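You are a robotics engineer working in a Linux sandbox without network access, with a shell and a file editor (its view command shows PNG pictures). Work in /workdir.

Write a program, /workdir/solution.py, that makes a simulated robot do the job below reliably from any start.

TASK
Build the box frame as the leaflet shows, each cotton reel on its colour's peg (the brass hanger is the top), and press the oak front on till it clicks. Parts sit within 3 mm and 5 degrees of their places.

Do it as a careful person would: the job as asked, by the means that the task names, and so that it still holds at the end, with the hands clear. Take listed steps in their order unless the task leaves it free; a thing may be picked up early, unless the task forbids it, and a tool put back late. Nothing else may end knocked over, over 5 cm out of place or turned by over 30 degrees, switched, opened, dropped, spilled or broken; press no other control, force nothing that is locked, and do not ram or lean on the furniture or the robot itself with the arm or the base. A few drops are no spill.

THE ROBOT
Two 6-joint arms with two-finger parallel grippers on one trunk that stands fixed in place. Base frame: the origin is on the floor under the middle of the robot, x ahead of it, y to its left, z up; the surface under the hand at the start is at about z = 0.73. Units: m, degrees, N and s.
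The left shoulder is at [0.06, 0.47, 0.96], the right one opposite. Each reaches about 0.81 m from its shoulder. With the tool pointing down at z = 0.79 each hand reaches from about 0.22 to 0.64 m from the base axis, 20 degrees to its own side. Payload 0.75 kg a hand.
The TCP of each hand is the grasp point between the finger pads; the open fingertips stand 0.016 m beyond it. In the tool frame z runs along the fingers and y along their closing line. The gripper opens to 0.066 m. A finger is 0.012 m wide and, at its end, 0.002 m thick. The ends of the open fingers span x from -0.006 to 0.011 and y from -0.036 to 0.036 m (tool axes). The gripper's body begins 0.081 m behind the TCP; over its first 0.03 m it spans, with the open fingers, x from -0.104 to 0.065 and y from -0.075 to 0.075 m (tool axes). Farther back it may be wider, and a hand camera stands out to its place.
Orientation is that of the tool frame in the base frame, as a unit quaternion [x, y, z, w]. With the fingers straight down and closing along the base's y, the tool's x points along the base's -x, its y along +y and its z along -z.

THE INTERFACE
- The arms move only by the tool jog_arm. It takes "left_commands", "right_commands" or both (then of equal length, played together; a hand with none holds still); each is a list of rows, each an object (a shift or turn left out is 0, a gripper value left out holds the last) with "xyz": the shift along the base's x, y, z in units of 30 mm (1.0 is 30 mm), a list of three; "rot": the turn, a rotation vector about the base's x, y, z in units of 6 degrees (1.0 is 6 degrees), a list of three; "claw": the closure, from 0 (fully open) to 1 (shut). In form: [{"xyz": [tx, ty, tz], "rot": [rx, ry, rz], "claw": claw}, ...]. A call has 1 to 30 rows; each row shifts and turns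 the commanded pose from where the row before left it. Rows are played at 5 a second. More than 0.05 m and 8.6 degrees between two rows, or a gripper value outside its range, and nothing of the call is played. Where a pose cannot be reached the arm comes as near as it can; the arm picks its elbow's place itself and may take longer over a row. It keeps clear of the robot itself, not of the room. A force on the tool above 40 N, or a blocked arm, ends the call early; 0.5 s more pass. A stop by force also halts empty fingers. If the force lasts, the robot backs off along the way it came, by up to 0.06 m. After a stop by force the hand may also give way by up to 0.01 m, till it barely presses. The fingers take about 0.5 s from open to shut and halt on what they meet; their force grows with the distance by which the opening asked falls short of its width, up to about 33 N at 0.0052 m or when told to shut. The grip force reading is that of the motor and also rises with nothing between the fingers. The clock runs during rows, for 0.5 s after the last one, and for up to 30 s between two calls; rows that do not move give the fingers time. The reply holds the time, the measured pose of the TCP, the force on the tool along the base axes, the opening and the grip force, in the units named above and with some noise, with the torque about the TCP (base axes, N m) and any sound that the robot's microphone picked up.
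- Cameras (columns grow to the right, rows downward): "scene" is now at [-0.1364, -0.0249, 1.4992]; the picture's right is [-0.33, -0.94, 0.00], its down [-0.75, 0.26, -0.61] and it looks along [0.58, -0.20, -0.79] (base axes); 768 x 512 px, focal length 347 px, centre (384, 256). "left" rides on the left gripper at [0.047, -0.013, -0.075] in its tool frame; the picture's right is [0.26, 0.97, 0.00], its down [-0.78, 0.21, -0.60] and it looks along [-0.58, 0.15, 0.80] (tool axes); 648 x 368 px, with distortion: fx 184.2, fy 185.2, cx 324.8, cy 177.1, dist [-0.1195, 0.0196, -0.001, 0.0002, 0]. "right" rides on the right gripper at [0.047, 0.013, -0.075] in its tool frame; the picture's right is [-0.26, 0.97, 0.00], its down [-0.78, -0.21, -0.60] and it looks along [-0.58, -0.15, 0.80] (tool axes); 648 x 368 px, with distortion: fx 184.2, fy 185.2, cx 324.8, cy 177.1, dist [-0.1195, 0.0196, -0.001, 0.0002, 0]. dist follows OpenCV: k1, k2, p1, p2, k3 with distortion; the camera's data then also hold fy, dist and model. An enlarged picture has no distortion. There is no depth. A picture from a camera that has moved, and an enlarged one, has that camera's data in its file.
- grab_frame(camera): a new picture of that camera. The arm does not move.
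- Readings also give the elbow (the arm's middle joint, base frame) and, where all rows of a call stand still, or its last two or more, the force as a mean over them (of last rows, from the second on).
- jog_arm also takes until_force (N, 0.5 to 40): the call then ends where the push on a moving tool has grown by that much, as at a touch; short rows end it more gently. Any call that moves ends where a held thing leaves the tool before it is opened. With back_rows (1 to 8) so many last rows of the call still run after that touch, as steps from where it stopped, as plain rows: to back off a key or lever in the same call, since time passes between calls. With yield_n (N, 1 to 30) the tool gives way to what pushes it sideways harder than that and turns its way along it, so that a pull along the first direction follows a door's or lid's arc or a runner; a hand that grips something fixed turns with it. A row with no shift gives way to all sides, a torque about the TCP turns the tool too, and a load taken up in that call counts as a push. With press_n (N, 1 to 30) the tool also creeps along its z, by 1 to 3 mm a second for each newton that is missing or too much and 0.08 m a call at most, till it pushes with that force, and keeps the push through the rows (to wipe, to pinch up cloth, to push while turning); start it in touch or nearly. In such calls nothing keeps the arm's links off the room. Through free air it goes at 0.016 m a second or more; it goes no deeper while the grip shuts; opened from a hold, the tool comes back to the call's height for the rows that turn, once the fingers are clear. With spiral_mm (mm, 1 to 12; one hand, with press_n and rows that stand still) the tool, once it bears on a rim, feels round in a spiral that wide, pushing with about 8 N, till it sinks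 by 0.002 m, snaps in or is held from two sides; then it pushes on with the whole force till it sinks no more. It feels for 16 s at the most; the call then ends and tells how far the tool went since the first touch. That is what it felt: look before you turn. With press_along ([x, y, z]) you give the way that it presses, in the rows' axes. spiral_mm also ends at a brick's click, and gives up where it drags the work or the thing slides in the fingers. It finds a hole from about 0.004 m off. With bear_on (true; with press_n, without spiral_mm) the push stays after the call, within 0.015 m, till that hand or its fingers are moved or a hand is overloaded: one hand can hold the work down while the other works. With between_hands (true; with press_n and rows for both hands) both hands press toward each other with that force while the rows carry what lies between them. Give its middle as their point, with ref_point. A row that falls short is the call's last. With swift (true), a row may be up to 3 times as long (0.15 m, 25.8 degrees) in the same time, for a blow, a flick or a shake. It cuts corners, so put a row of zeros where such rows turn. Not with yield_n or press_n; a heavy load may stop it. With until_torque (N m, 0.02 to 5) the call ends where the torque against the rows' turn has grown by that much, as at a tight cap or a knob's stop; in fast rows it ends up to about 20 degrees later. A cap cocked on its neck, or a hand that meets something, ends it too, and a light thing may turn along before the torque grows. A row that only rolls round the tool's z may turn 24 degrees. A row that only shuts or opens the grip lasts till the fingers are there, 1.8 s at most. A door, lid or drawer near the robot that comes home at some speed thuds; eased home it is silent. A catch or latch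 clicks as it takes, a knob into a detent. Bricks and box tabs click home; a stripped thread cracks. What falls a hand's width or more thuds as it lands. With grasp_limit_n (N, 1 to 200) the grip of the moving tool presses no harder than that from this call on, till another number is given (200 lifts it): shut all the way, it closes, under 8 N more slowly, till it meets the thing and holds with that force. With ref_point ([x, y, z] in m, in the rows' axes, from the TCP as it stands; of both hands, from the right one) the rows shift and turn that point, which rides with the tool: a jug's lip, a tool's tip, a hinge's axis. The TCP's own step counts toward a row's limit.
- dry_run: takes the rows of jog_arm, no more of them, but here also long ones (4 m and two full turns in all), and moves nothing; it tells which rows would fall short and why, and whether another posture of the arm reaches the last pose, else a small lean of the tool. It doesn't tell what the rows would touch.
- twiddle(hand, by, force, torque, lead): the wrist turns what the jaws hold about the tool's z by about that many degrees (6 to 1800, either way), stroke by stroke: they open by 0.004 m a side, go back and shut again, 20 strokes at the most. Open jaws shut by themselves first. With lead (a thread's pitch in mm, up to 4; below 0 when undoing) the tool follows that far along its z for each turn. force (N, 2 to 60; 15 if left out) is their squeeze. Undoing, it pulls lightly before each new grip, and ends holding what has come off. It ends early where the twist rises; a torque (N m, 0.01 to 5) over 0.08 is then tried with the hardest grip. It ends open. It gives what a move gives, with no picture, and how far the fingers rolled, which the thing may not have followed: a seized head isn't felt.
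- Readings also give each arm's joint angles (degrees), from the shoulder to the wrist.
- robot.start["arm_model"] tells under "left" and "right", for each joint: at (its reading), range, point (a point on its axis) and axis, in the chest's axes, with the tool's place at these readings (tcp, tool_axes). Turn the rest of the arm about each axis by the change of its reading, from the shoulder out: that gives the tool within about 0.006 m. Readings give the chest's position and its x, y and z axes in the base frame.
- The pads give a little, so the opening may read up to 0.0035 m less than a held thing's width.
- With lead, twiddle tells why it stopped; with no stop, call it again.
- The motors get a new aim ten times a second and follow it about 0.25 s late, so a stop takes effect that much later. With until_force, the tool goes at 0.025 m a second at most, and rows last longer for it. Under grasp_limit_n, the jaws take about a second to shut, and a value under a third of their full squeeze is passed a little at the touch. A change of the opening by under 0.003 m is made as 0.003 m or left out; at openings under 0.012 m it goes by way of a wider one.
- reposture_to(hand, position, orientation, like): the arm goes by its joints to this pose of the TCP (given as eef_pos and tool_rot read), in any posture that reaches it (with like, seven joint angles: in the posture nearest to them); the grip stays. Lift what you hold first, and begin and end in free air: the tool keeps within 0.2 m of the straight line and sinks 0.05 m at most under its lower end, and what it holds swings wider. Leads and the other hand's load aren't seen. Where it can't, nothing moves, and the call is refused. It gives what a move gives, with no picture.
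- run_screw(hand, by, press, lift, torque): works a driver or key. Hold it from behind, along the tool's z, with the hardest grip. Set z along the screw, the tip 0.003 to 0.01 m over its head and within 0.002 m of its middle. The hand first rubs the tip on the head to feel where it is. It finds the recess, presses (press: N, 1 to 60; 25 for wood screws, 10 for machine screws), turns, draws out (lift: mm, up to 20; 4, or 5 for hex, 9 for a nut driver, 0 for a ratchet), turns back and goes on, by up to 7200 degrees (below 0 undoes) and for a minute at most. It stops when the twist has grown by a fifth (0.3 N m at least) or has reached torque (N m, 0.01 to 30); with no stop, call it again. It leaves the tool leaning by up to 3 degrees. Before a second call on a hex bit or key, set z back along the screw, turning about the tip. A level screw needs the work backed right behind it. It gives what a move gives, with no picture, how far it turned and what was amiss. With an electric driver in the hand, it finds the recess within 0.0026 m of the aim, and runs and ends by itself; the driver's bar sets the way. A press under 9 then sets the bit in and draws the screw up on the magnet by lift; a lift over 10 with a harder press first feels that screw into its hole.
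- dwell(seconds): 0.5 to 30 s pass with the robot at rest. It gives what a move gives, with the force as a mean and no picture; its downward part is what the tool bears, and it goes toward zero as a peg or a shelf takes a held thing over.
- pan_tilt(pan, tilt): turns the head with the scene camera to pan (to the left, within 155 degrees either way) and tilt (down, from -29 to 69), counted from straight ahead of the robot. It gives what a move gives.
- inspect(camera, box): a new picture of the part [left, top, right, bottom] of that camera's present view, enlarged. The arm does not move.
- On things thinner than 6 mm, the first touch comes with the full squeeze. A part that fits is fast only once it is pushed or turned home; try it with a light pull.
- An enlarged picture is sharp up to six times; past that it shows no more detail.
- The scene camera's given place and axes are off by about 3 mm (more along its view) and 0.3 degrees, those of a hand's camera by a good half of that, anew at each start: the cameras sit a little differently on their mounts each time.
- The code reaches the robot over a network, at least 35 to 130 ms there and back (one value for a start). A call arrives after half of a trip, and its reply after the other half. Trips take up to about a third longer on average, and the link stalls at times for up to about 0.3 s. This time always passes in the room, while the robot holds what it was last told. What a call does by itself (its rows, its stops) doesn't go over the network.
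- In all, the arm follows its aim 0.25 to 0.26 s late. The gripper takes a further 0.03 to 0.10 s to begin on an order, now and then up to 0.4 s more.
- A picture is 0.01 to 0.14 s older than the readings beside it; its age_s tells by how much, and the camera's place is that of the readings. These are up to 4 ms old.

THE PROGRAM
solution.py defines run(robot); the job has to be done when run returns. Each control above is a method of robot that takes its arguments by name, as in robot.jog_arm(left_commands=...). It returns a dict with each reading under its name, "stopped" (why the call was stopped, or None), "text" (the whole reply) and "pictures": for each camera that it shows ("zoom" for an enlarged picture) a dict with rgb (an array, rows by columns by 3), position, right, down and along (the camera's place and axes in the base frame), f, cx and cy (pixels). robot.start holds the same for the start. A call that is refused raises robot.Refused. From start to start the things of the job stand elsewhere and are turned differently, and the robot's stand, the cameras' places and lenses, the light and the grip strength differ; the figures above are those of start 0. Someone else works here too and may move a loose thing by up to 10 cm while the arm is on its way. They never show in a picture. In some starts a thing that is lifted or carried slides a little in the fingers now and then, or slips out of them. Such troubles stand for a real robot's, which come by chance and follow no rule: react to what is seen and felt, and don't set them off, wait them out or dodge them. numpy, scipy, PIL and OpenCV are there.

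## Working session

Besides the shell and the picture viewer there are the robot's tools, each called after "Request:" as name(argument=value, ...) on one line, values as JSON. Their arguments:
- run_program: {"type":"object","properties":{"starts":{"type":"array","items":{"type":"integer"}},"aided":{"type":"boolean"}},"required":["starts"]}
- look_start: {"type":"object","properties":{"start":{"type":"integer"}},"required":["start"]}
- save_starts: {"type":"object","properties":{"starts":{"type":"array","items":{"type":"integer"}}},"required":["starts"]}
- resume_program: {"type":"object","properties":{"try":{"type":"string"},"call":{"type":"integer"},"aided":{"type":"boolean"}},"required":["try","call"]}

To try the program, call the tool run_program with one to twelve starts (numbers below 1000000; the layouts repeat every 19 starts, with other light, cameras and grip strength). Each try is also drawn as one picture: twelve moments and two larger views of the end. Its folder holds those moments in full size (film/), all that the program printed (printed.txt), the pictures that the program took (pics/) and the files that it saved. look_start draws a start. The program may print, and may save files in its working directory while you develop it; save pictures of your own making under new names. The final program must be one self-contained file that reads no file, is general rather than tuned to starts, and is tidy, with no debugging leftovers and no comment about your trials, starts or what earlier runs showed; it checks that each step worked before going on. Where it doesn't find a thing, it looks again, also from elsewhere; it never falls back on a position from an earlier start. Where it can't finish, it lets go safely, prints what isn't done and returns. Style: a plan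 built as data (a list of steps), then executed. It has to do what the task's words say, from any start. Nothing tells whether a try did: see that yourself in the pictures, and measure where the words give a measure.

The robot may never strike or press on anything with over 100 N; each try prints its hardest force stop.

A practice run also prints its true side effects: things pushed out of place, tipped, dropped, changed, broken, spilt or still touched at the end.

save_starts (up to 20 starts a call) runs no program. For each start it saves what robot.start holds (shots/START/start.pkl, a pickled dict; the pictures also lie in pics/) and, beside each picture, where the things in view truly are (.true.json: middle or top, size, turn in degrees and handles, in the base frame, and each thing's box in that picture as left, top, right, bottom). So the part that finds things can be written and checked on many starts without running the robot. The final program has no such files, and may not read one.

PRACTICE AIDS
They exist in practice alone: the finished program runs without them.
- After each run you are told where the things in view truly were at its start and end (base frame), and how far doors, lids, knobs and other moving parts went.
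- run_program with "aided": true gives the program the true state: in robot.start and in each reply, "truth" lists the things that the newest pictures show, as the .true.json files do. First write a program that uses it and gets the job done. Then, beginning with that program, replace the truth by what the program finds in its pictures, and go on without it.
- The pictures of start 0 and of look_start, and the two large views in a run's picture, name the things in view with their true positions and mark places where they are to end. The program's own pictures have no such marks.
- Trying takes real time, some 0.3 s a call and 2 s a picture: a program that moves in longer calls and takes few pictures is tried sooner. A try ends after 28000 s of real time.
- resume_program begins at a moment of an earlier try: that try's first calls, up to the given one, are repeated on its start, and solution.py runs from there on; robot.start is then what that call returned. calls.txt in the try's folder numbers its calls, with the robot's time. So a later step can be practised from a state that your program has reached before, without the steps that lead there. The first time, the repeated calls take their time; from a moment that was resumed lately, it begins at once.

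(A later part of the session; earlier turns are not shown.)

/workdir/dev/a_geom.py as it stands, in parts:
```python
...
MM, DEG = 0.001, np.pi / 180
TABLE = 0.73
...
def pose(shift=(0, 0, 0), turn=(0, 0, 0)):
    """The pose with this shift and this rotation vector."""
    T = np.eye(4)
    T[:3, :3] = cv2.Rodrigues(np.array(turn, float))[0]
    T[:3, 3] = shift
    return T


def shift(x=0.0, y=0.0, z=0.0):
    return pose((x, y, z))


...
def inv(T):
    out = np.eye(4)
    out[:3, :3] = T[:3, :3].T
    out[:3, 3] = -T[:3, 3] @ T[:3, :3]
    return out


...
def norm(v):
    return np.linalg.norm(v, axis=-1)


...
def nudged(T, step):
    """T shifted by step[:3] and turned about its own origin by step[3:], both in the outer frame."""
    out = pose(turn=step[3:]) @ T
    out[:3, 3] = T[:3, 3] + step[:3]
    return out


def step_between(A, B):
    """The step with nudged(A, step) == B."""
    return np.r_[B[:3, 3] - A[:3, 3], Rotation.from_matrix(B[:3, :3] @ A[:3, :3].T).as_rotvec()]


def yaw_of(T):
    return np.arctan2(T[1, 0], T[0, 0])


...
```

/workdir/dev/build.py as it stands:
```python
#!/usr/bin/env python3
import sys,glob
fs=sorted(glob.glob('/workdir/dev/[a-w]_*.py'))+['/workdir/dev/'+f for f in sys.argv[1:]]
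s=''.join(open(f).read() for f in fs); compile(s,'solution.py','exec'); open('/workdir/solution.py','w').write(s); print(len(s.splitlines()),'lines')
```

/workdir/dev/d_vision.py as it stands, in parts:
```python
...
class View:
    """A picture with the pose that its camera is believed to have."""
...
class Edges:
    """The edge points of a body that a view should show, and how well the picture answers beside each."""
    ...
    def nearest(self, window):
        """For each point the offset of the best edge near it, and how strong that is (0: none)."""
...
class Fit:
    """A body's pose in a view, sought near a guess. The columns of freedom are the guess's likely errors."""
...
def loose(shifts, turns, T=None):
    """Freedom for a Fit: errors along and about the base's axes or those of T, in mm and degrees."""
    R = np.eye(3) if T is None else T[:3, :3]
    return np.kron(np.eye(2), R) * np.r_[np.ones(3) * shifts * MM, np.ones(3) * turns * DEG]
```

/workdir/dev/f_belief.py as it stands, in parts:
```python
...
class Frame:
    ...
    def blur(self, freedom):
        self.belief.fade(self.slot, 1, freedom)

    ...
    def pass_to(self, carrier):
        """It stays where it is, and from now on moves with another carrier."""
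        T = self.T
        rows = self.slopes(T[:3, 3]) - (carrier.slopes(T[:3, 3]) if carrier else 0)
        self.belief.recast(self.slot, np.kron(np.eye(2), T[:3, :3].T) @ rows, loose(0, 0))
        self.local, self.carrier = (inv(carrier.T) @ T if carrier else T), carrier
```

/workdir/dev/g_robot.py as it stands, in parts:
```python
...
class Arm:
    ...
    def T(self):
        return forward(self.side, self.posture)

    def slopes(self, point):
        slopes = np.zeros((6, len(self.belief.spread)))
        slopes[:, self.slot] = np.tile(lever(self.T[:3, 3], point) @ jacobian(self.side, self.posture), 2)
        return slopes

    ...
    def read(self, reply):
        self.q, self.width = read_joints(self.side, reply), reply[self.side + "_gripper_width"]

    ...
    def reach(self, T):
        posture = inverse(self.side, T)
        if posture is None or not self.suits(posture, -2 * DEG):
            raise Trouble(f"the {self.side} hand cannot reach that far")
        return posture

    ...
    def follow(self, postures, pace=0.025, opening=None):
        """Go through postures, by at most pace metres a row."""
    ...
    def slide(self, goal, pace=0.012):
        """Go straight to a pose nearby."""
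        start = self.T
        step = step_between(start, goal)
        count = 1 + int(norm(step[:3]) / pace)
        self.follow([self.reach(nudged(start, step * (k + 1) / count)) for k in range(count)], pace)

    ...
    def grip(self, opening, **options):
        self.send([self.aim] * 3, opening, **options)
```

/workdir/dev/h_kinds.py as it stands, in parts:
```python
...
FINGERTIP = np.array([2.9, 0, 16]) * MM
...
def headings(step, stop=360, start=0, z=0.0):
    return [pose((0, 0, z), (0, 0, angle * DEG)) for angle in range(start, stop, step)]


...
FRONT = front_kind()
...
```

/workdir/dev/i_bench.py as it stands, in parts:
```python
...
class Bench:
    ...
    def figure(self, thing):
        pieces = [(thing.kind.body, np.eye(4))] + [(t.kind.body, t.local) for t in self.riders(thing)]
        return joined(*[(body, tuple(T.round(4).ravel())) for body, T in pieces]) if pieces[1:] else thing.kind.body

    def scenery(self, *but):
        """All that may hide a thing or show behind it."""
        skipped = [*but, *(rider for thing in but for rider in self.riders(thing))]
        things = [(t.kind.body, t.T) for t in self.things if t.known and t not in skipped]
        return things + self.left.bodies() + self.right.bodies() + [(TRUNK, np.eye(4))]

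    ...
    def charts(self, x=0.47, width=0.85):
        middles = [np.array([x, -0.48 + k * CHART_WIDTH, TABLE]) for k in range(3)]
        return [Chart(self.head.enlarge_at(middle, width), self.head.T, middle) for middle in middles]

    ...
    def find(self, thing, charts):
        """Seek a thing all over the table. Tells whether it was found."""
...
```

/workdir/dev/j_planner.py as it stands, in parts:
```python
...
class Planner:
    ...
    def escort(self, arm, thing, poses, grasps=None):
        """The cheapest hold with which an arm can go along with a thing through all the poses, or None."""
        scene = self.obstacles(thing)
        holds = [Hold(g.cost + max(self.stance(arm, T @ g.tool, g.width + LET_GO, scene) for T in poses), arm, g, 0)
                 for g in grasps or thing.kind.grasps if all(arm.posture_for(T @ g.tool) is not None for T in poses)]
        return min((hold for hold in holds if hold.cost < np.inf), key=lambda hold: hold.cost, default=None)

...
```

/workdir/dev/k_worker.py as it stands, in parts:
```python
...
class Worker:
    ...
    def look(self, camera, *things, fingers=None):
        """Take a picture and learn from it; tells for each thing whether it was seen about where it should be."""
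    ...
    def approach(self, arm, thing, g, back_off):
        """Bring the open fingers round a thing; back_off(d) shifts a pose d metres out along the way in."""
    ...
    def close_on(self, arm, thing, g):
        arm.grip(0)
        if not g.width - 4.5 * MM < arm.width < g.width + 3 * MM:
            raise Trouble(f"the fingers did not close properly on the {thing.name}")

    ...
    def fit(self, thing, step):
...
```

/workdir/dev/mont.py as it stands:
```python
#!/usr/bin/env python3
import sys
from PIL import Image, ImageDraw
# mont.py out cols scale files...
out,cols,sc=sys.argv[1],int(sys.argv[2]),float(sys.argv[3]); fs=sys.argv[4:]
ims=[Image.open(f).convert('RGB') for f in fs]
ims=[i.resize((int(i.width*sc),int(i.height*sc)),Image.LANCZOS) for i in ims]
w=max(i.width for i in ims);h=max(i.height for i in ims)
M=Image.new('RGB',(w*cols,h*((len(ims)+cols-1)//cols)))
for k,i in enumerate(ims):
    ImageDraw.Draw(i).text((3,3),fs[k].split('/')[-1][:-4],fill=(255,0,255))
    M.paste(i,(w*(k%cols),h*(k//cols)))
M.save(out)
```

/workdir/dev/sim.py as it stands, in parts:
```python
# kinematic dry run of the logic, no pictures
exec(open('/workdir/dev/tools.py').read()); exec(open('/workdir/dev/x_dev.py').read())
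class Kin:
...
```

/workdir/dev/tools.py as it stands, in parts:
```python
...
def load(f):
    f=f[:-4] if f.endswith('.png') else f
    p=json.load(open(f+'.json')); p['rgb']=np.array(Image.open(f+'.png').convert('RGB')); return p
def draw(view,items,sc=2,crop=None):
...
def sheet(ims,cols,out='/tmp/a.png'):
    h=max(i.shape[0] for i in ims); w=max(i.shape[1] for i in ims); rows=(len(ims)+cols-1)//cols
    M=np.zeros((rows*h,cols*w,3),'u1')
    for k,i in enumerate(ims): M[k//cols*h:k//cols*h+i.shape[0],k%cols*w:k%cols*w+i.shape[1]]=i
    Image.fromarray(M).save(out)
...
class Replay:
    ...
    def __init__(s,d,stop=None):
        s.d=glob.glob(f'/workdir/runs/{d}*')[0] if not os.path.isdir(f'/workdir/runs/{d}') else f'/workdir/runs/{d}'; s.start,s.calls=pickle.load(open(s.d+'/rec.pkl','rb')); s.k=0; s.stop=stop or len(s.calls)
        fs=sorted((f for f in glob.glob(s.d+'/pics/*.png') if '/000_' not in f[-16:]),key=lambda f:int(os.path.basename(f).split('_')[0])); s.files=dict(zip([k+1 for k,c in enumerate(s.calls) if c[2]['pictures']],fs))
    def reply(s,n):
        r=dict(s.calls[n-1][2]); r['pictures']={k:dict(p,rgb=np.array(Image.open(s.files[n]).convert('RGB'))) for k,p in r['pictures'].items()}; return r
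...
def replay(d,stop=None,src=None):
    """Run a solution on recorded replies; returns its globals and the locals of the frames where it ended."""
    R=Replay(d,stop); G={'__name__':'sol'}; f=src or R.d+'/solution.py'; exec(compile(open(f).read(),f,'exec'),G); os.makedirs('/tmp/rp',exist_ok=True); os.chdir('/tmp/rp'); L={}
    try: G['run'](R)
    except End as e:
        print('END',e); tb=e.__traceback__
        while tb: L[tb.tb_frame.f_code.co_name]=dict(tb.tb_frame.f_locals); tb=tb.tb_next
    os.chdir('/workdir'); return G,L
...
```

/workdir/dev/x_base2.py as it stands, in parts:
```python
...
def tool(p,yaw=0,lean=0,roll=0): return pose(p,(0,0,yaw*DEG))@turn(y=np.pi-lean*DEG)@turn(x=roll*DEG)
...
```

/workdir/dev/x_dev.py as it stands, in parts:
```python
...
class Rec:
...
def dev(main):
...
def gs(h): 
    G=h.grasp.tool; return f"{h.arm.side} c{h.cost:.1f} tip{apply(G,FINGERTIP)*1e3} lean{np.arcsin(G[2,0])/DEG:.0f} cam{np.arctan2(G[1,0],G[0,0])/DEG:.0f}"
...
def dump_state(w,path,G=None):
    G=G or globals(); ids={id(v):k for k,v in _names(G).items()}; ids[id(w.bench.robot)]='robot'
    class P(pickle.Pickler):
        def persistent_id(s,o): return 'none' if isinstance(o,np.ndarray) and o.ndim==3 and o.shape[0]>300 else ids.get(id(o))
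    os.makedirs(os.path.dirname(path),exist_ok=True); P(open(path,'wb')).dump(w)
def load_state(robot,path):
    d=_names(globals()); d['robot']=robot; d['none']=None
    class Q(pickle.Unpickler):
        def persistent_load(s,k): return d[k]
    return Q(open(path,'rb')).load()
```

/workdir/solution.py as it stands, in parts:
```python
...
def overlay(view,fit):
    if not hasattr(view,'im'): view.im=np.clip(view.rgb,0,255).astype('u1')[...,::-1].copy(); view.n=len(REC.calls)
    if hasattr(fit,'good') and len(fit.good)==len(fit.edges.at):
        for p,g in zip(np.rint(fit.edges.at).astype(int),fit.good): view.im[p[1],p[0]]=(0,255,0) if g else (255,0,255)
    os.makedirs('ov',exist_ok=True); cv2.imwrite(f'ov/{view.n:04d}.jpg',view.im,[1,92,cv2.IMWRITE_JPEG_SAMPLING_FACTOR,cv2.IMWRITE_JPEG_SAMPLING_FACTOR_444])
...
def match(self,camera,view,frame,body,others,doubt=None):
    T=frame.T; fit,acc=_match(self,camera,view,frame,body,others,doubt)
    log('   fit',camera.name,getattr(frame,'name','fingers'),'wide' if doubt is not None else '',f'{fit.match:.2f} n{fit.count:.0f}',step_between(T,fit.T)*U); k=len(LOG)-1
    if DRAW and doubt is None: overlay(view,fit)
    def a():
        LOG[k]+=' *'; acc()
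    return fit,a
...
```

```bash
cd /workdir; cat > dev/x_f2.py <<'E'
RESUME='/workdir/runs/022_start40/state/492.pkl'
BOARD,RAISED=8*MM,63*MM
def between(poses,pitch=0.03):
    out=poses[:1]
    for a,b in zip(poses,poses[1:]):
        step=step_between(a,b); n=1+int((norm(step[:3])+0.12*norm(step[3:]))/pitch)
        out+=[nudged(a,step*(k+1)/n) for k in range(n)]
    return out
def drawn(axes,way,height):
    half=np.abs(axes[:3,0])@FRONT.body.high
    rise=np.clip(BOARD-way*height/(2*half),0,min(BOARD,height))
    return axes@pose((-half-way,0,rise),(0,-np.arcsin((height-rise)/(2*half)),0))@shift(half)@inv(axes)
def main(robot):
    w=load_state(robot,RESUME); b=w.bench; P=w.planner; arm=b.right; fr=b.things[-1]; back=b.back; TIP=shift(*FINGERTIP)
    def hold_of(t,g): return nudged(g.tool@TIP,step_between(g.tool@TIP,inv(t.local)@TIP)*[1,1,0,0,0,1])@inv(TIP)
    def tow(t,g,goals,pace=0.008):
        G=hold_of(t,g); arm.follow([arm.reach(T@G) for T in goals],pace); t.blur(loose((2,2,1),(.5,.5,1))); ok=w.look(b.head,*dict.fromkeys([t,back]))
        print(all(ok),'err',step_between(goals[-1],t.T)*U,'slip',step_between(g.tool@TIP,inv(t.local)@TIP)*U,arm.width,b.reply['right_force'],'back',back.T[:2,3]*1e3)
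    def seize(t,poses,grasps=None):
        h=P.escort(arm,t,poses,grasps); g=h.grasp; print(gs(h))
        w.approach(arm,t,g,lambda T,d:shift(z=d)@T); w.close_on(arm,t,g); t.pass_to(arm); t.blur(loose((1,1,0.1),(.1,.1,.5))); return g
    def leave(t,g):
        arm.grip(g.width+0.012); t.pass_to(None); arm.slide(shift(z=.05)@arm.T); t.blur(loose(1,.5)); w.look(b.head,t)
    b.find(fr,b.charts()); w.look(b.head,fr)
    axes=max(headings(90),key=lambda A:(back.T@A)[1,0])
    B=pose((0.42,-0.17,TABLE),(0,0,yaw_of(back.T))); half=np.abs(axes[:3,0])@FRONT.body.high
    twin=min(headings(180),key=lambda A:abs(step_between(fr.T,back.T@A)[5]))
    path=between([fr.T,B@drawn(axes,2*half+0.025,0)@twin]); g=seize(fr,path); tow(fr,g,path); tow(fr,g,path[-1:]); leave(fr,g)
    riders=[t for t in b.things if t.carrier is back]
    gr=[g._replace(tool=t.local@g.tool) for t in riders[-2:] for g in t.kind.grasps if g.cost<1]
    for t in riders: t.known=False
    path=between([back.T,B]); h=P.escort(arm,back,path,gr)
    for t in riders: t.known=True
    P.escort,e=(lambda *a:h),P.escort; g=seize(back,path); P.escort=e; tow(back,g,path); leave(back,g); del P.escort
    dump_state(w,f'state/{len(REC.calls)}.pkl')
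    way=-(inv(back.T@axes)@fr.T)[0,3]; F=lambda way,h:back.T@drawn(axes,way,h)@twin
    g=seize(fr,[fr.T,F(way,RAISED),F(0,RAISED),F(0,BOARD)],[g for g in fr.kind.grasps if (inv(axes)@twin@g.tool)[0,3]>.07])
    tow(fr,g,[F(way,0)]); tow(fr,g,[F(way,h) for h in np.linspace(0,RAISED,4)[1:]],0.006); tow(fr,g,[F(way,RAISED)])
    for x in (0.21,0.15,0.1,0.08,0.04,0.02,0.005,-0.003): print(x,end=' '); tow(fr,g,[F(x,RAISED)],0.006)
    for h in (0.04,0.024,0.021,0.014,0.008): print(h,end=' '); tow(fr,g,[F(-0.001,h)],0.004)
    leave(fr,g); print('rel',step_between(shift(z=BOARD)@twin,inv(back.T)@fr.T)*U)
    dump_state(w,f'state/{len(REC.calls)}.pkl')
run=dev(main)
E
dev/build.py x_dev.py x_f2.py
```

```text
1523 lines
```

Request:
resume_program(try="022_start40", call=492)

```text
start 40: the program ran to its end; ended at 1033 s after 21 calls; force stops 0; side effects: none; picture: runs/025_start40/film.png
truly, at the start (base frame, m): box frame back middle [0.46, -0.077, 0.749], turned 92.0 degrees; long lining strip middle [0.497, 0.111, 0.757], turned -5.0 degrees; long lining strip middle [0.499, 0.147, 0.757], turned -5.0 degrees; short lining strip middle [0.502, 0.183, 0.757], turned -5.0 degrees; short lining strip middle [0.505, 0.219, 0.757], turned -5.0 degrees; long divider middle [0.508, 0.255, 0.752], turned -5.0 degrees; long divider middle [0.511, 0.291, 0.752], turned -5.0 degrees; short divider middle [0.514, 0.327, 0.752], turned -5.0 degrees; short divider middle [0.517, 0.363, 0.752], turned -5.0 degrees; red cotton reel middle [0.417, -0.517, 0.744], turned -123.0 degrees; orange cotton reel middle [0.409, -0.364, 0.744], turned -101.0 degrees; yellow cotton reel middle [0.349, -0.304, 0.744], turned -94.0 degrees; green cotton reel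 middle [0.357, -0.471, 0.744], turned -117.0 degrees; blue cotton reel middle [0.347, -0.256, 0.744], turned -108.0 degrees; purple cotton reel middle [0.41, -0.26, 0.744], turned -88.0 degrees; pink cotton reel middle [0.419, -0.418, 0.744], turned -82.0 degrees
truly, at the end (base frame, m): box frame back middle [0.46, -0.077, 0.749], turned 92.0 degrees; long lining strip middle [0.389, -0.08, 0.761], turned -88.0 degrees; long lining strip middle [0.558, -0.074, 0.761], turned -88.0 degrees; short lining strip middle [0.477, -0.176, 0.761], turned -178.0 degrees; short lining strip middle [0.471, 0.022, 0.761], turned -178.0 degrees; long divider middle [0.446, -0.078, 0.766], turned -88.0 degrees; long divider middle [0.501, -0.076, 0.766], turned 92.0 degrees; short divider middle [0.474, -0.11, 0.766], turned 2.0 degrees; short divider middle [0.472, -0.044, 0.766], turned 2.0 degrees; red cotton reel middle [0.421, -0.143, 0.764], turned -124.0 degrees; orange cotton reel middle [0.419, -0.079, 0.764], turned -40.0 degrees; yellow cotton reel middle [0.417, -0.013, 0.764], turned 177.0 degrees; green cotton reel middle [0.476, -0.142, 0.764], turned -118.0 degrees; blue cotton reel middle [0.474, -0.077, 0.764], turned 44.0 degrees; purple cotton reel middle [0.472, -0.011, 0.764], turned 4.0 degrees; pink cotton reel middle [0.532, -0.14, 0.764], turned -51.0 degrees
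right c0.0 tip[110.    0.   46.5] lean-0 cam90
False err [ 7.   0.3 -0.5 -0.1  0.   1.9] slip [ 0.1  2.  -1.1 -0.4  0.2 -0.5] 0.0238 [14.5, 4.4, -7.3] back [479.6 -74.2]
False err [0.3 1.2 0.9 0.5 0.1 0.2] slip [-0.2  1.6 -1.   0.   0.2 -0.6] 0.0238 [13.5, 4.7, -9.2] back [479.6 -74.2]
right c0.0 tip[-32.5   0.   32. ] lean-0 cam90
EXC Lost the back is not where it was main:1514 seize:1501 approach:1285
calls 21 real 28 cpu 7
```

```bash
cd /workdir; cat runs/025_start40/log.txt; grep " back  " runs/022_start40/log.txt | tail -32; dev/mont.py /tmp/a.png 2 1.2 $(ls runs/025_start40/ov/* | tail -2) $(ls runs/022_start40/ov/* | tail -2)
```

```text
[3]    fit scene oak front  0.98 n421 [ 0.4 -0.3 -0.5  0.   0.1  0. ] *
[4]    fit scene oak front  0.97 n732 [ 0.1 -0.  -0.4 -0.1  0.1 -0.1] *
[6]    fit right fingers  0.99 n109 [-0.  0. -0.  0. -0. -0.] *
[6]    fit right oak front  0.52 n133 [-0.2  0.5 -1.  -0.   0.  -0.2] *
[6]    fit right oak front wide 0.51 n132 [-0.3  0.6 -0.9 -0.   0.2 -0.3]
[7]   settled [ 0.4 -0.3 -0.5  0.2 -0.2 -0.1]
[8]    fit right fingers  1.00 n110 [-0.  0. -0.  0. -0. -0.] *
[8]    fit right oak front  0.64 n117 [-0.1 -0.4 -0.8 -0.1  0.  -0. ] *
[8]    fit right oak front wide 0.63 n127 [ 0.2 -1.3 -1.1  0.   0.   0.4]
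[8]   settled [ 0.5  0.1  0.1  0.3 -0.2 -0.1]
[10]   grip right 0.0 0.0238
[12]    fit scene oak front  0.91 n478 [ 0.6  0.3 -1.1  0.2  1.   0.5] *
[12]    fit scene back  0.00 n0 [0. 0. 0. 0. 0. 0.]
[12]    fit scene back wide 0.00 n0 [0. 0. 0. 0. 0. 0.]
[14]    fit scene oak front  0.87 n462 [ 0.2  0.4 -0.1  0.  -0.4  0.1] *
[14]    fit scene back  0.00 n0 [0. 0. 0. 0. 0. 0.]
[14]    fit scene back wide 0.00 n0 [0. 0. 0. 0. 0. 0.]
[15]   grip right 36.0 0.0356
[17]    fit scene oak front  0.94 n567 [ 2.8  0.3 -2.9 -0.6 -0.2  1.1] *
[19]    fit right fingers  0.61 n60 [ 0.  0.  0.  0. -0. -0.] *
[19]    fit right back  0.51 n139 [ 0.  -0.2 -0.2 -0.1  0.1 -0. ] *
[19]    fit right back wide 0.51 n141 [-0.  -0.2 -0.3 -0.2  0.1 -0. ]
[20]   settled [-0.2 -0.1  1.   0.2 -0.1  0.1]
[21]    fit right fingers  0.51 n51 [-0.  0.  0.  0. -0.  0.]
[21]    fit right back  0.47 n103 [-0.2  0.1 -0.1  0.   0.1 -0. ]
[21]    fit right back wide 0.45 n96 [-0.1  0.2 -0.1  0.1  0.1 -0. ]
[233]    fit left back  0.91 n167 [-2.8 -0.   3.  -0.   0.   0.2] *
[235]    fit scene back  0.82 n460 [ 0.2 -0.1 -0.1  0.   0.   0. ] *
[236]    fit left back  0.74 n82 [-0.3 -0.2  0.9 -0.  -0.1  0.1] *
[268]    fit scene back  0.85 n661 [ 0.1  0.   0.1 -0.   0.  -0. ] *
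[269]    fit right back  0.97 n274 [ 0.7 -0.   0.3 -0.1 -0.  -0.1] *
[271]    fit scene back  0.82 n638 [-0.1 -0.   0.1  0.  -0.1 -0. ] *
[272]    fit right back  0.98 n174 [ 0.2  0.3  0.2 -0.1 -0.  -0.1] *
[308]    fit scene back  0.78 n583 [-0.1  0.  -0.4  0.   0.1  0. ] *
[309]    fit right back  0.96 n152 [-2.   0.4  1.4  0.   0.   0.1] *
[311]    fit scene back  0.77 n570 [ 0.2  0.  -0.3  0.   0.1  0. ] *
[312]    fit right back  1.00 n112 [ 0.7  0.1  0.6 -0.1 -0.1  0.1] *
[336]    fit scene back  0.84 n304 [ 0.1 -0.1  0.1  0.  -0.1 -0. ] *
[337]    fit left back  0.90 n131 [ 0.1  0.   2.7 -0.2  0.   0.2] *
[339]    fit scene back  0.83 n292 [ 0.  -0.1  0.   0.  -0.  -0. ] *
[340]    fit left back  0.88 n92 [-0.3  0.2 -0.1 -0.1  0.1  0.1] *
[364]    fit scene back  0.84 n324 [ 0.1 -0.1 -0.1  0.  -0.1  0. ] *
[365]    fit left back  0.74 n176 [-0.6 -0.   1.3  0.1  0.  -0. ] *
[367]    fit scene back  0.85 n310 [ 0.   0.1 -0.1  0.  -0.  -0. ] *
[368]    fit left back  0.77 n143 [ 0.  -0.2  0.6  0.1 -0.  -0. ] *
[398]    fit scene back  0.83 n431 [ 0.  -0.  -0.   0.1 -0.1  0. ] *
[399]    fit right back  0.90 n261 [ 0.6 -0.4 -0.5  0.1  0.3 -0.1] *
[401]    fit scene back  0.83 n441 [-0.2  0.1 -0.1  0.1 -0.1 -0. ] *
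[402]    fit right back  0.91 n234 [ 1.4 -0.2  0.7  0.  -0.1  0. ] *
[438]    fit scene back  0.85 n345 [-0.1  0.1 -0.2  0.  -0.  -0. ] *
[439]    fit right back  0.67 n168 [-0.4  0.8  0.3  0.2 -0.1 -0. ] *
[441]    fit scene back  0.84 n327 [ 0.1  0.1 -0.1 -0.  -0.   0. ] *
[442]    fit right back  0.61 n129 [-0.3  0.5  0.3  0.1 -0.1  0. ] *
[474]    fit scene back  0.65 n227 [-0.5 -0.1  0.   0.1  0.   0.1] *
[475]    fit right back  0.55 n136 [-1.3  0.4  0.5  0.1  0.   0. ] *
[477]    fit scene back  0.73 n225 [ 0.2  0.1  0.2  0.1  0.  -0.1] *
[478]    fit right back  0.47 n197 [-0.4  0.3  0.6  0.  -0.   0. ]
[492]    fit scene back  0.66 n502 [-0.8  0.   0.4  0.1 -0.2 -0. ] *
```

View /tmp/a.png

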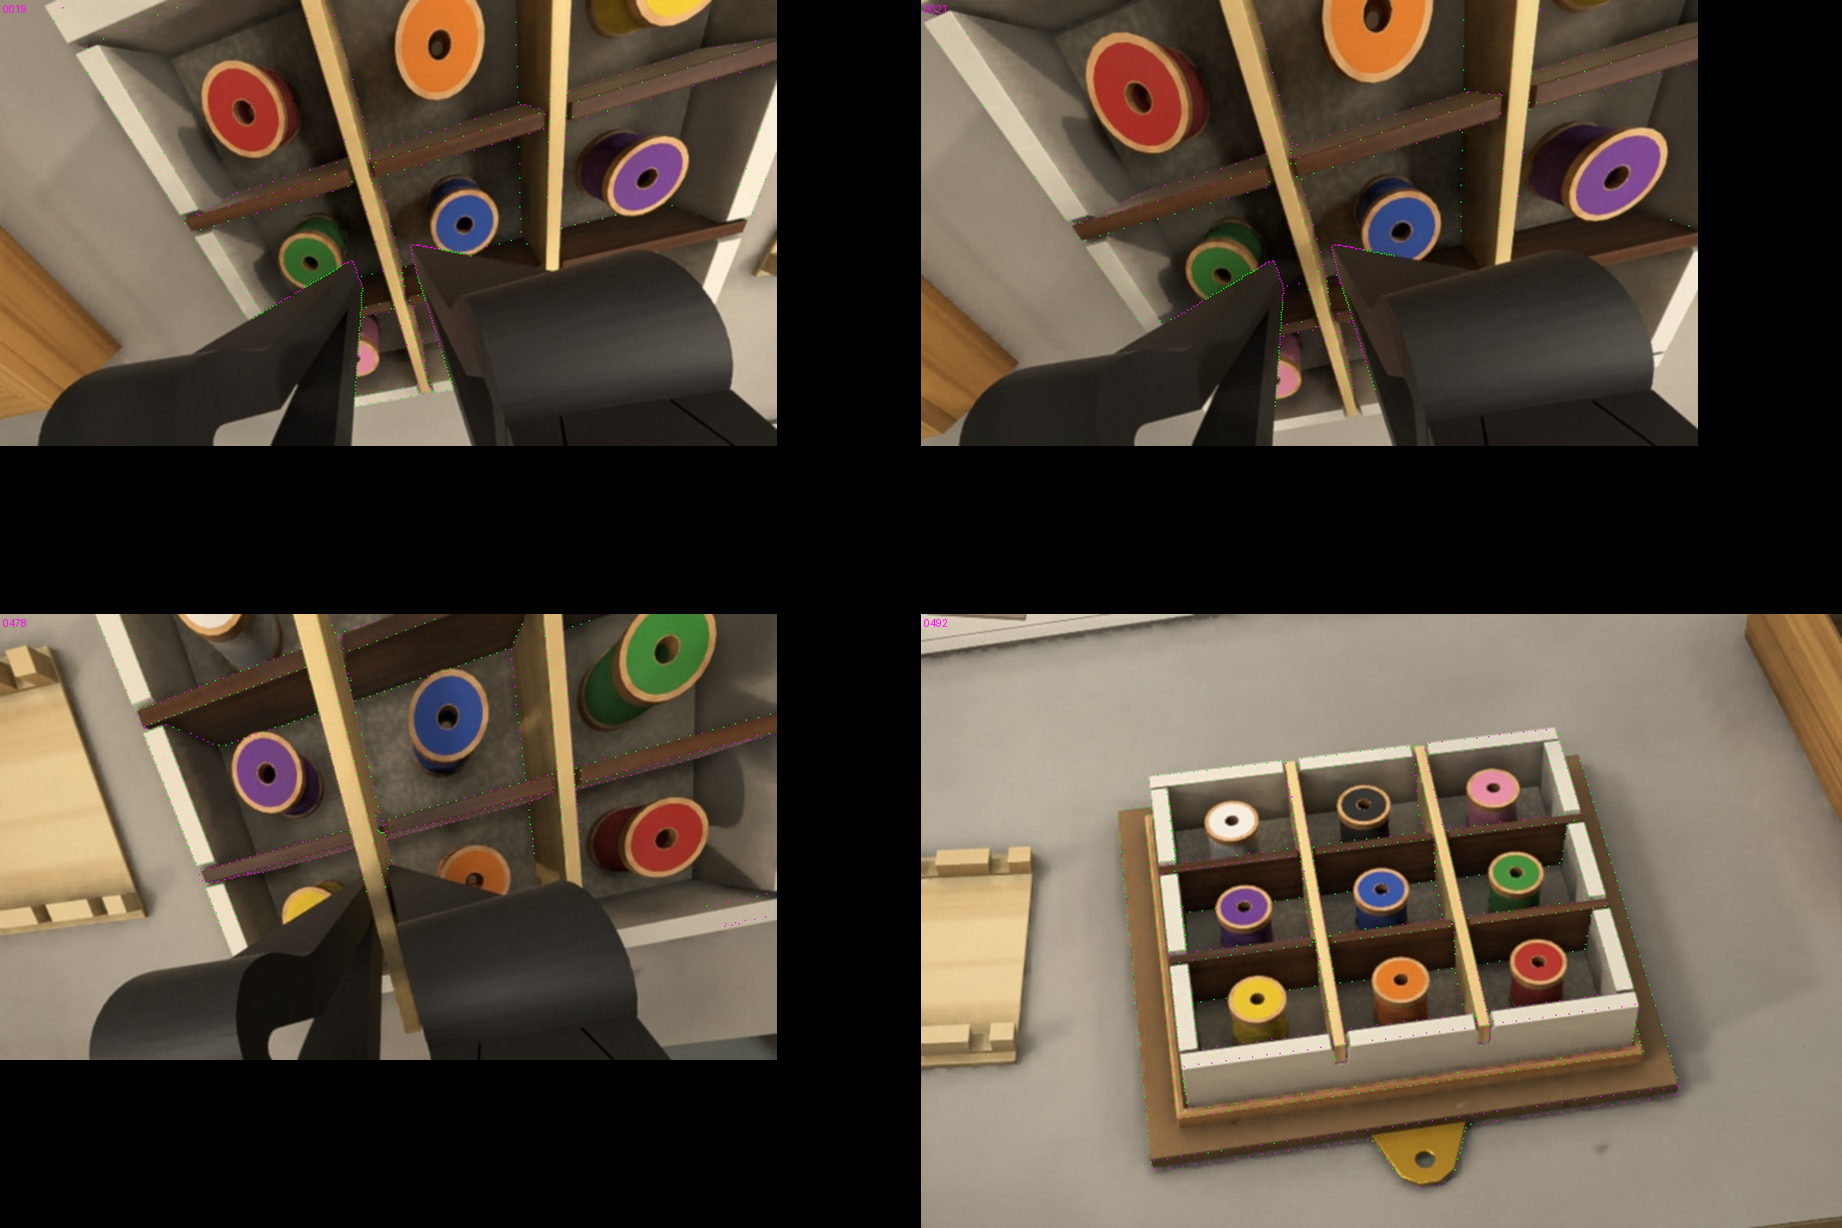

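```bash
cd /workdir; python3 - <<'E'
import json,glob
t=json.load(open(glob.glob('shots/2/pics/*scene.true.json')[0]))
t=t if isinstance(t,list) else t['things']
for k in (0,1,3,5,7,9): print(t[k])
E
cat >> dev/tools.py <<'E'
def pics_of(run):
    R=Replay(run); return R
def state(run,n):
    global REC
    R=Replay(run); REC=Rec(R); return load_state(REC,f'/workdir/runs/{run}/state/{n}.pkl'),R
def residuals(fit,body,least=6):
    e=fit.edges; off,st=Edges(e.view,body,fit.T,fit.others,6).nearest(5) if 0 else e.nearest(3.5); key=body.ends[e.ids]; out=[]
    for k in np.unique(key,axis=0):
        m=(key==k).all(1)
        if m.sum()<least: continue
        ok=m&(st>0); a,b=body.corners[k]*1e3; sl=e.slopes[m,:3].mean(0)@fit.T[:3,:3]*1e-3
        out.append(f"{a} {b} n{m.sum()} found{ok.sum()/m.sum():.1f} off {np.median(off[ok]) if ok.any() else 0:.2f}px  px/mm {sl}")
    return out
E
cat > /tmp/r.py <<'E'
exec(open('/workdir/dev/sim.py').read())
w,R=state('022_start40',492); b=w.bench
v=View(R.reply(492)['pictures']['zoom'],b.head.T); body=b.figure(b.back)
f=Fit(v,body,b.back.T,loose(1,.3),b.scenery(b.back)); f=Fit(v,body,f.T,loose(.1,.03),b.scenery(b.back)); print(f.match,f.T[:3,3]*1e3); print('\n'.join(residuals(f,body)))
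sheet([draw(v,[f],6,(130,330,330,480)),draw(v,[f],6,(470,280,670,430))],2)
E
python3 /tmp/r.py
```

```text
{'name': 'box frame back', 'centre': [0.46, -0.077, 0.749], 'size': [0.244, 0.243, 0.038], 'yaw': 92.0, 'tilt': 0, 'foot_top_z': [0.73, 0.768], 'box': [375, 264, 457, 327]}
{'name': 'long lining strip', 'centre': [0.497, 0.111, 0.757], 'size': [0.206, 0.008, 0.042], 'yaw': -5.0, 'tilt': 0, 'foot_top_z': [0.736, 0.778], 'box': [348, 252, 363, 307]}
{'name': 'short lining strip', 'centre': [0.502, 0.183, 0.757], 'size': [0.159, 0.008, 0.042], 'yaw': -5.0, 'tilt': 0, 'foot_top_z': [0.736, 0.778], 'box': [327, 255, 342, 299]}
{'name': 'long divider', 'centre': [0.508, 0.255, 0.752], 'size': [0.206, 0.005, 0.032], 'yaw': -5.0, 'tilt': 0, 'foot_top_z': [0.736, 0.768], 'box': [303, 250, 322, 301]}
{'name': 'short divider', 'centre': [0.514, 0.327, 0.752], 'size': [0.176, 0.005, 0.032], 'yaw': -5.0, 'tilt': 0, 'foot_top_z': [0.736, 0.768], 'box': [282, 251, 302, 295]}
{'name': 'red cotton reel', 'centre': [0.417, -0.517, 0.744], 'size': [0.026, 0.026, 0.028], 'yaw': -123.0, 'tilt': 0, 'foot_top_z': [0.73, 0.758], 'box': [552, 302, 565, 314]}
0.678766211314348 [479.3 -74.1 731.9]
[122. 107.   0.] [-122.  107.    0.] n32 found1.0 off 2.56px  px/mm [-0.  -1.6  1. ]
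[-122.  107.    8.] [-122. -107.    8.] n33 found1.0 off 0.37px  px/mm [ 1.6  0.  -0.4]
[-122.  107.    8.] [122. 107.   8.] n38 found1.0 off -1.91px  px/mm [ 0.   1.6 -1. ]
[ 122. -107.    8.] [122. 107.   8.] n33 found1.0 off 0.26px  px/mm [-1.8  0.  -0.1]
[107.8  92.8  16.6] [107.8 -92.8  16.6] n29 found1.0 off 0.56px  px/mm [ 1.8 -0.   0. ]
[-103.5   88.5   16.2] [103.5  88.5  16.2] n32 found1.0 off -2.32px  px/mm [ 0.   1.5 -1. ]
[107.5  92.5  17.2] [-107.5   92.5   17.2] n33 found1.0 off 0.19px  px/mm [-0.  -1.5  1. ]
[-28.3  80.   50. ] [28.3 80.  50. ] n10 found1.0 off 0.67px  px/mm [ 0.   1.5 -1.1]
[28.3 88.  50. ] [-28.3  88.   50. ] n8 found1.0 off -1.46px  px/mm [-0.  -1.5  1.1]
[36.7 88.  50. ] [103.  88.  50.] n11 found1.0 off 1.63px  px/mm [ 0.   1.6 -1.1]
[103.  80.  50.] [36.7 80.  50. ] n10 found1.0 off -0.81px  px/mm [-0.  -1.5  1.1]
[-36.7  88.   50. ] [-103.   88.   50.] n10 found1.0 off -1.22px  px/mm [-0.  -1.5  1.1]
[-103.   80.   50.] [-36.7  80.   50. ] n9 found1.0 off 0.43px  px/mm [ 0.   1.5 -1.1]
[-28.3 -88.   50. ] [ 28.3 -88.   50. ] n10 found1.0 off -0.18px  px/mm [ 0.   1.2 -1.1]
[ 28.3 -80.   50. ] [-28.3 -80.   50. ] n8 found1.0 off 0.13px  px/mm [-0.  -1.2  1.1]
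[ 36.7 -80.   50. ] [103. -80.  50.] n8 found1.0 off -0.06px  px/mm [ 0.   1.2 -1.1]
[103. -88.  50.] [ 36.7 -88.   50. ] n10 found1.0 off 0.07px  px/mm [-0.  -1.2  1.1]
[-36.7 -80.   50. ] [-103.  -80.   50.] n9 found1.0 off 0.31px  px/mm [-0.  -1.2  1.1]
[-103.  -88.   50.] [-36.7 -88.   50. ] n11 found1.0 off -0.37px  px/mm [ 0.   1.2 -1.1]
[-103.    23.3   50. ] [-103.   -23.3   50. ] n7 found1.0 off -0.41px  px/mm [ 1.7  0.  -0.4]
[-95.  -23.3  50. ] [-95.   23.3  50. ] n7 found1.0 off 0.10px  px/mm [-1.7 -0.   0.4]
[-95.  -31.7  50. ] [-95.  -79.5  50. ] n8 found1.0 off 0.05px  px/mm [ 1.6  0.  -0.4]
[-103.   -79.5   50. ] [-103.   -31.7   50. ] n7 found1.0 off 0.24px  px/mm [-1.6 -0.   0.4]
[-95.   31.7  50. ] [-95.   79.5  50. ] n8 found1.0 off 0.25px  px/mm [-1.8 -0.   0.4]
[-103.    79.5   50. ] [-103.    31.7   50. ] n7 found1.0 off -0.60px  px/mm [ 1.8  0.  -0.5]
[95. 78.  8.] [ 95. -78.   8.] n11 found1.0 off 0.44px  px/mm [ 1.7 -0.   0. ]
[ 95.  -79.5  36. ] [95.  79.5 36. ] n16 found1.0 off 0.21px  px/mm [-1.8  0.  -0. ]
[95.  23.3 50. ] [ 95.  -23.3  50. ] n8 found1.0 off -0.52px  px/mm [ 1.8 -0.   0. ]
[103.  -23.3  50. ] [103.   23.3  50. ] n7 found1.0 off -0.04px  px/mm [-1.8  0.  -0. ]
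[103.  -31.7  50. ] [103.  -79.5  50. ] n7 found1.0 off -0.20px  px/mm [ 1.7 -0.   0. ]
[ 95.  -79.5  50. ] [ 95.  -31.7  50. ] n8 found1.0 off 0.75px  px/mm [-1.7  0.  -0. ]
[103.   31.7  50. ] [103.   79.5  50. ] n8 found1.0 off -0.44px  px/mm [-1.9  0.  -0. ]
[92.5 30.  18. ] [-92.5  30.   18. ] n13 found1.0 off 0.26px  px/mm [-0.  -1.4  1. ]
[-28.1  25.   50. ] [28.1 25.  50. ] n9 found0.7 off -0.60px  px/mm [ 0.   1.4 -1.1]
[28.1 30.  50. ] [-28.1  30.   50. ] n10 found1.0 off -0.17px  px/mm [-0.  -1.4  1.1]
[36.9 30.  50. ] [94.2 30.  50. ] n9 found1.0 off 0.27px  px/mm [ 0.   1.4 -1.1]
[94.2 25.  50. ] [36.9 25.  50. ] n8 found0.4 off -0.02px  px/mm [-0.  -1.4  1.1]
[-36.9  30.   50. ] [-94.2  30.   50. ] n9 found1.0 off 0.03px  px/mm [-0.  -1.4  1.1]
[-94.2  25.   50. ] [-36.9  25.   50. ] n9 found0.7 off -0.83px  px/mm [ 0.   1.4 -1.1]
[ 92.5 -25.   18. ] [-92.5 -25.   18. ] n14 found1.0 off -0.20px  px/mm [-0.  -1.3  1.1]
[ 28.1 -25.   50. ] [-28.1 -25.   50. ] n8 found1.0 off -0.96px  px/mm [-0.  -1.3  1.1]
[-28.1 -30.   50. ] [ 28.1 -30.   50. ] n10 found0.9 off 0.97px  px/mm [ 0.   1.3 -1.1]
[-36.9 -30.   50. ] [-94.2 -30.   50. ] n9 found0.4 off 0.27px  px/mm [-0.  -1.3  1.1]
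[-94.2 -25.   50. ] [-36.9 -25.   50. ] n9 found1.0 off 0.73px  px/mm [ 0.   1.3 -1.1]
[ 36.9 -30.   50. ] [ 94.2 -30.   50. ] n9 found0.8 off 1.33px  px/mm [ 0.   1.3 -1.1]
[ 94.2 -25.   50. ] [ 36.9 -25.   50. ] n8 found1.0 off -1.33px  px/mm [-0.  -1.3  1.1]
[-30.  -79.2  50. ] [-30.   79.2  50. ] n24 found1.0 off -0.07px  px/mm [-1.7 -0.   0.3]
[-35.   79.2  50. ] [-35.  -79.2  50. ] n23 found1.0 off -2.27px  px/mm [ 1.7  0.  -0.3]
[ 35.  -79.2  50. ] [35.  79.2 50. ] n21 found1.0 off -0.59px  px/mm [-1.8  0.   0.1]
[30.  79.2 50. ] [ 30.  -79.2  50. ] n22 found1.0 off -1.80px  px/mm [ 1.8 -0.  -0.1]
```

View /tmp/a.png

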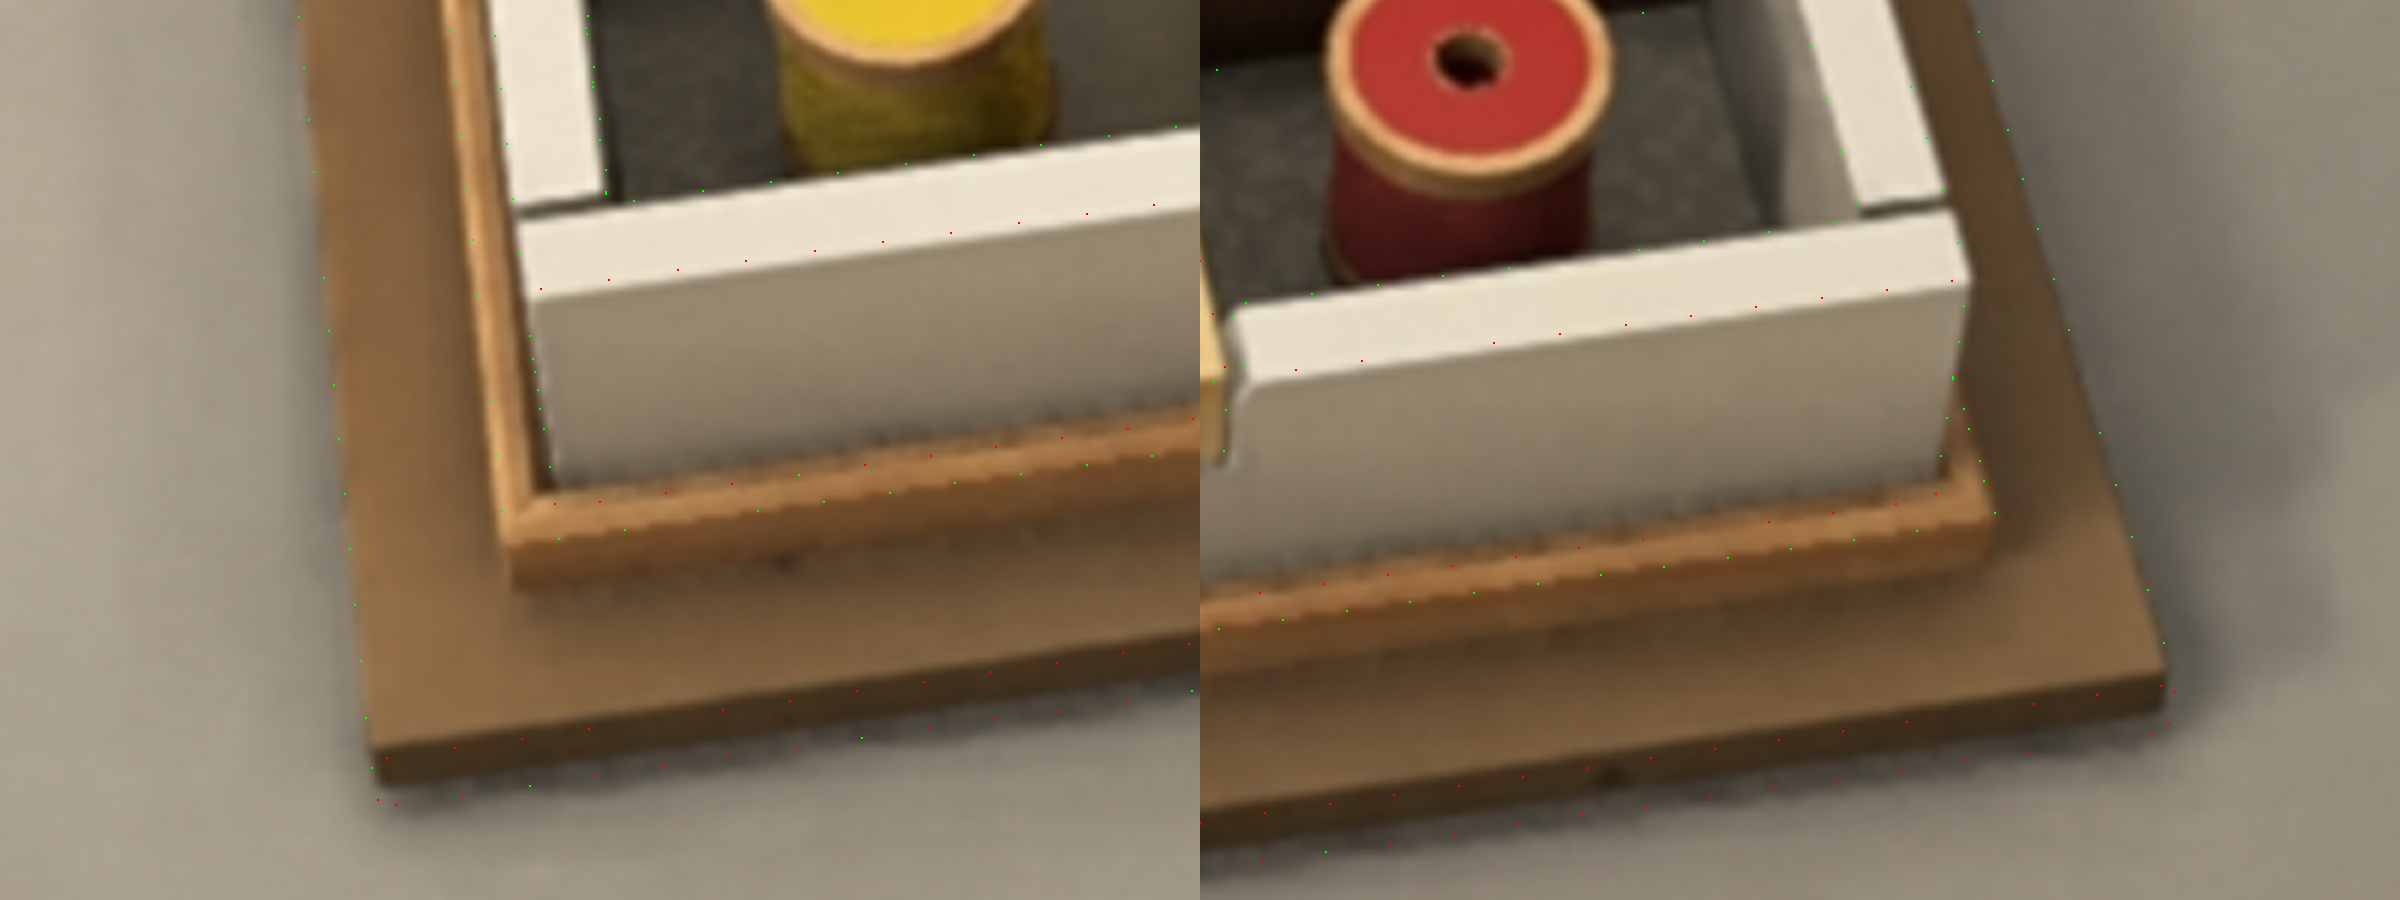

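```bash
cd /workdir; cat > /tmp/collect.py <<'E'
exec(open('/workdir/dev/tools.py').read())
run=sys.argv[1]
src=open(f'/workdir/runs/{run}/solution.py').read().replace("    if DRAW and doubt is None: overlay(view,fit)","    if doubt is None: OUT.append((len(REC.calls),camera.name,getattr(frame,'name','fingers'),view.T.copy(),fit.T,fit.match,{t.name:(t.T,getattr(t.carrier,'name',getattr(t.carrier,'side',None))) for t in self.things if t.known},{a.side:(a.posture,a.width) for a in self.arms}))").replace("LOG=[];","LOG=[]; OUT=[];")
open(f'/tmp/s_{run}.py','w').write(src); G,L=replay(run,src=f'/tmp/s_{run}.py'); pickle.dump(G['OUT'],open(f'/workdir/runs/{run}/fits.pkl','wb')); print(len(G['OUT']))
E
(for r in 022_start40 022_start46 024_start40; do python3 /tmp/collect.py $r; done) & (for r in 022_start41 022_start51 025_start40; do python3 /tmp/collect.py $r; done); wait
```

```text
calls 492 real 104 cpu 104
276
calls 454 real 115 cpu 116
269
EXC Lost the lower long divider is not where it was main:1482 fit:1377 hand_over:1317 approach:1278
calls 443 real 91 cpu 91
243
right c0.0 tip[110.    0.   46.5] lean-0 cam90
EXC Lost the oak front is not where it was main:1495 slide:1489 approach:1285
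calls 6 real 6 cpu 6
3
calls 486 real 102 cpu 109
273
right c0.0 tip[110.    0.   46.5] lean-0 cam90
EXC Lost the oak front is not where it was main:1508 seize:1501 approach:1285
calls 6 real 4 cpu 6
3
```

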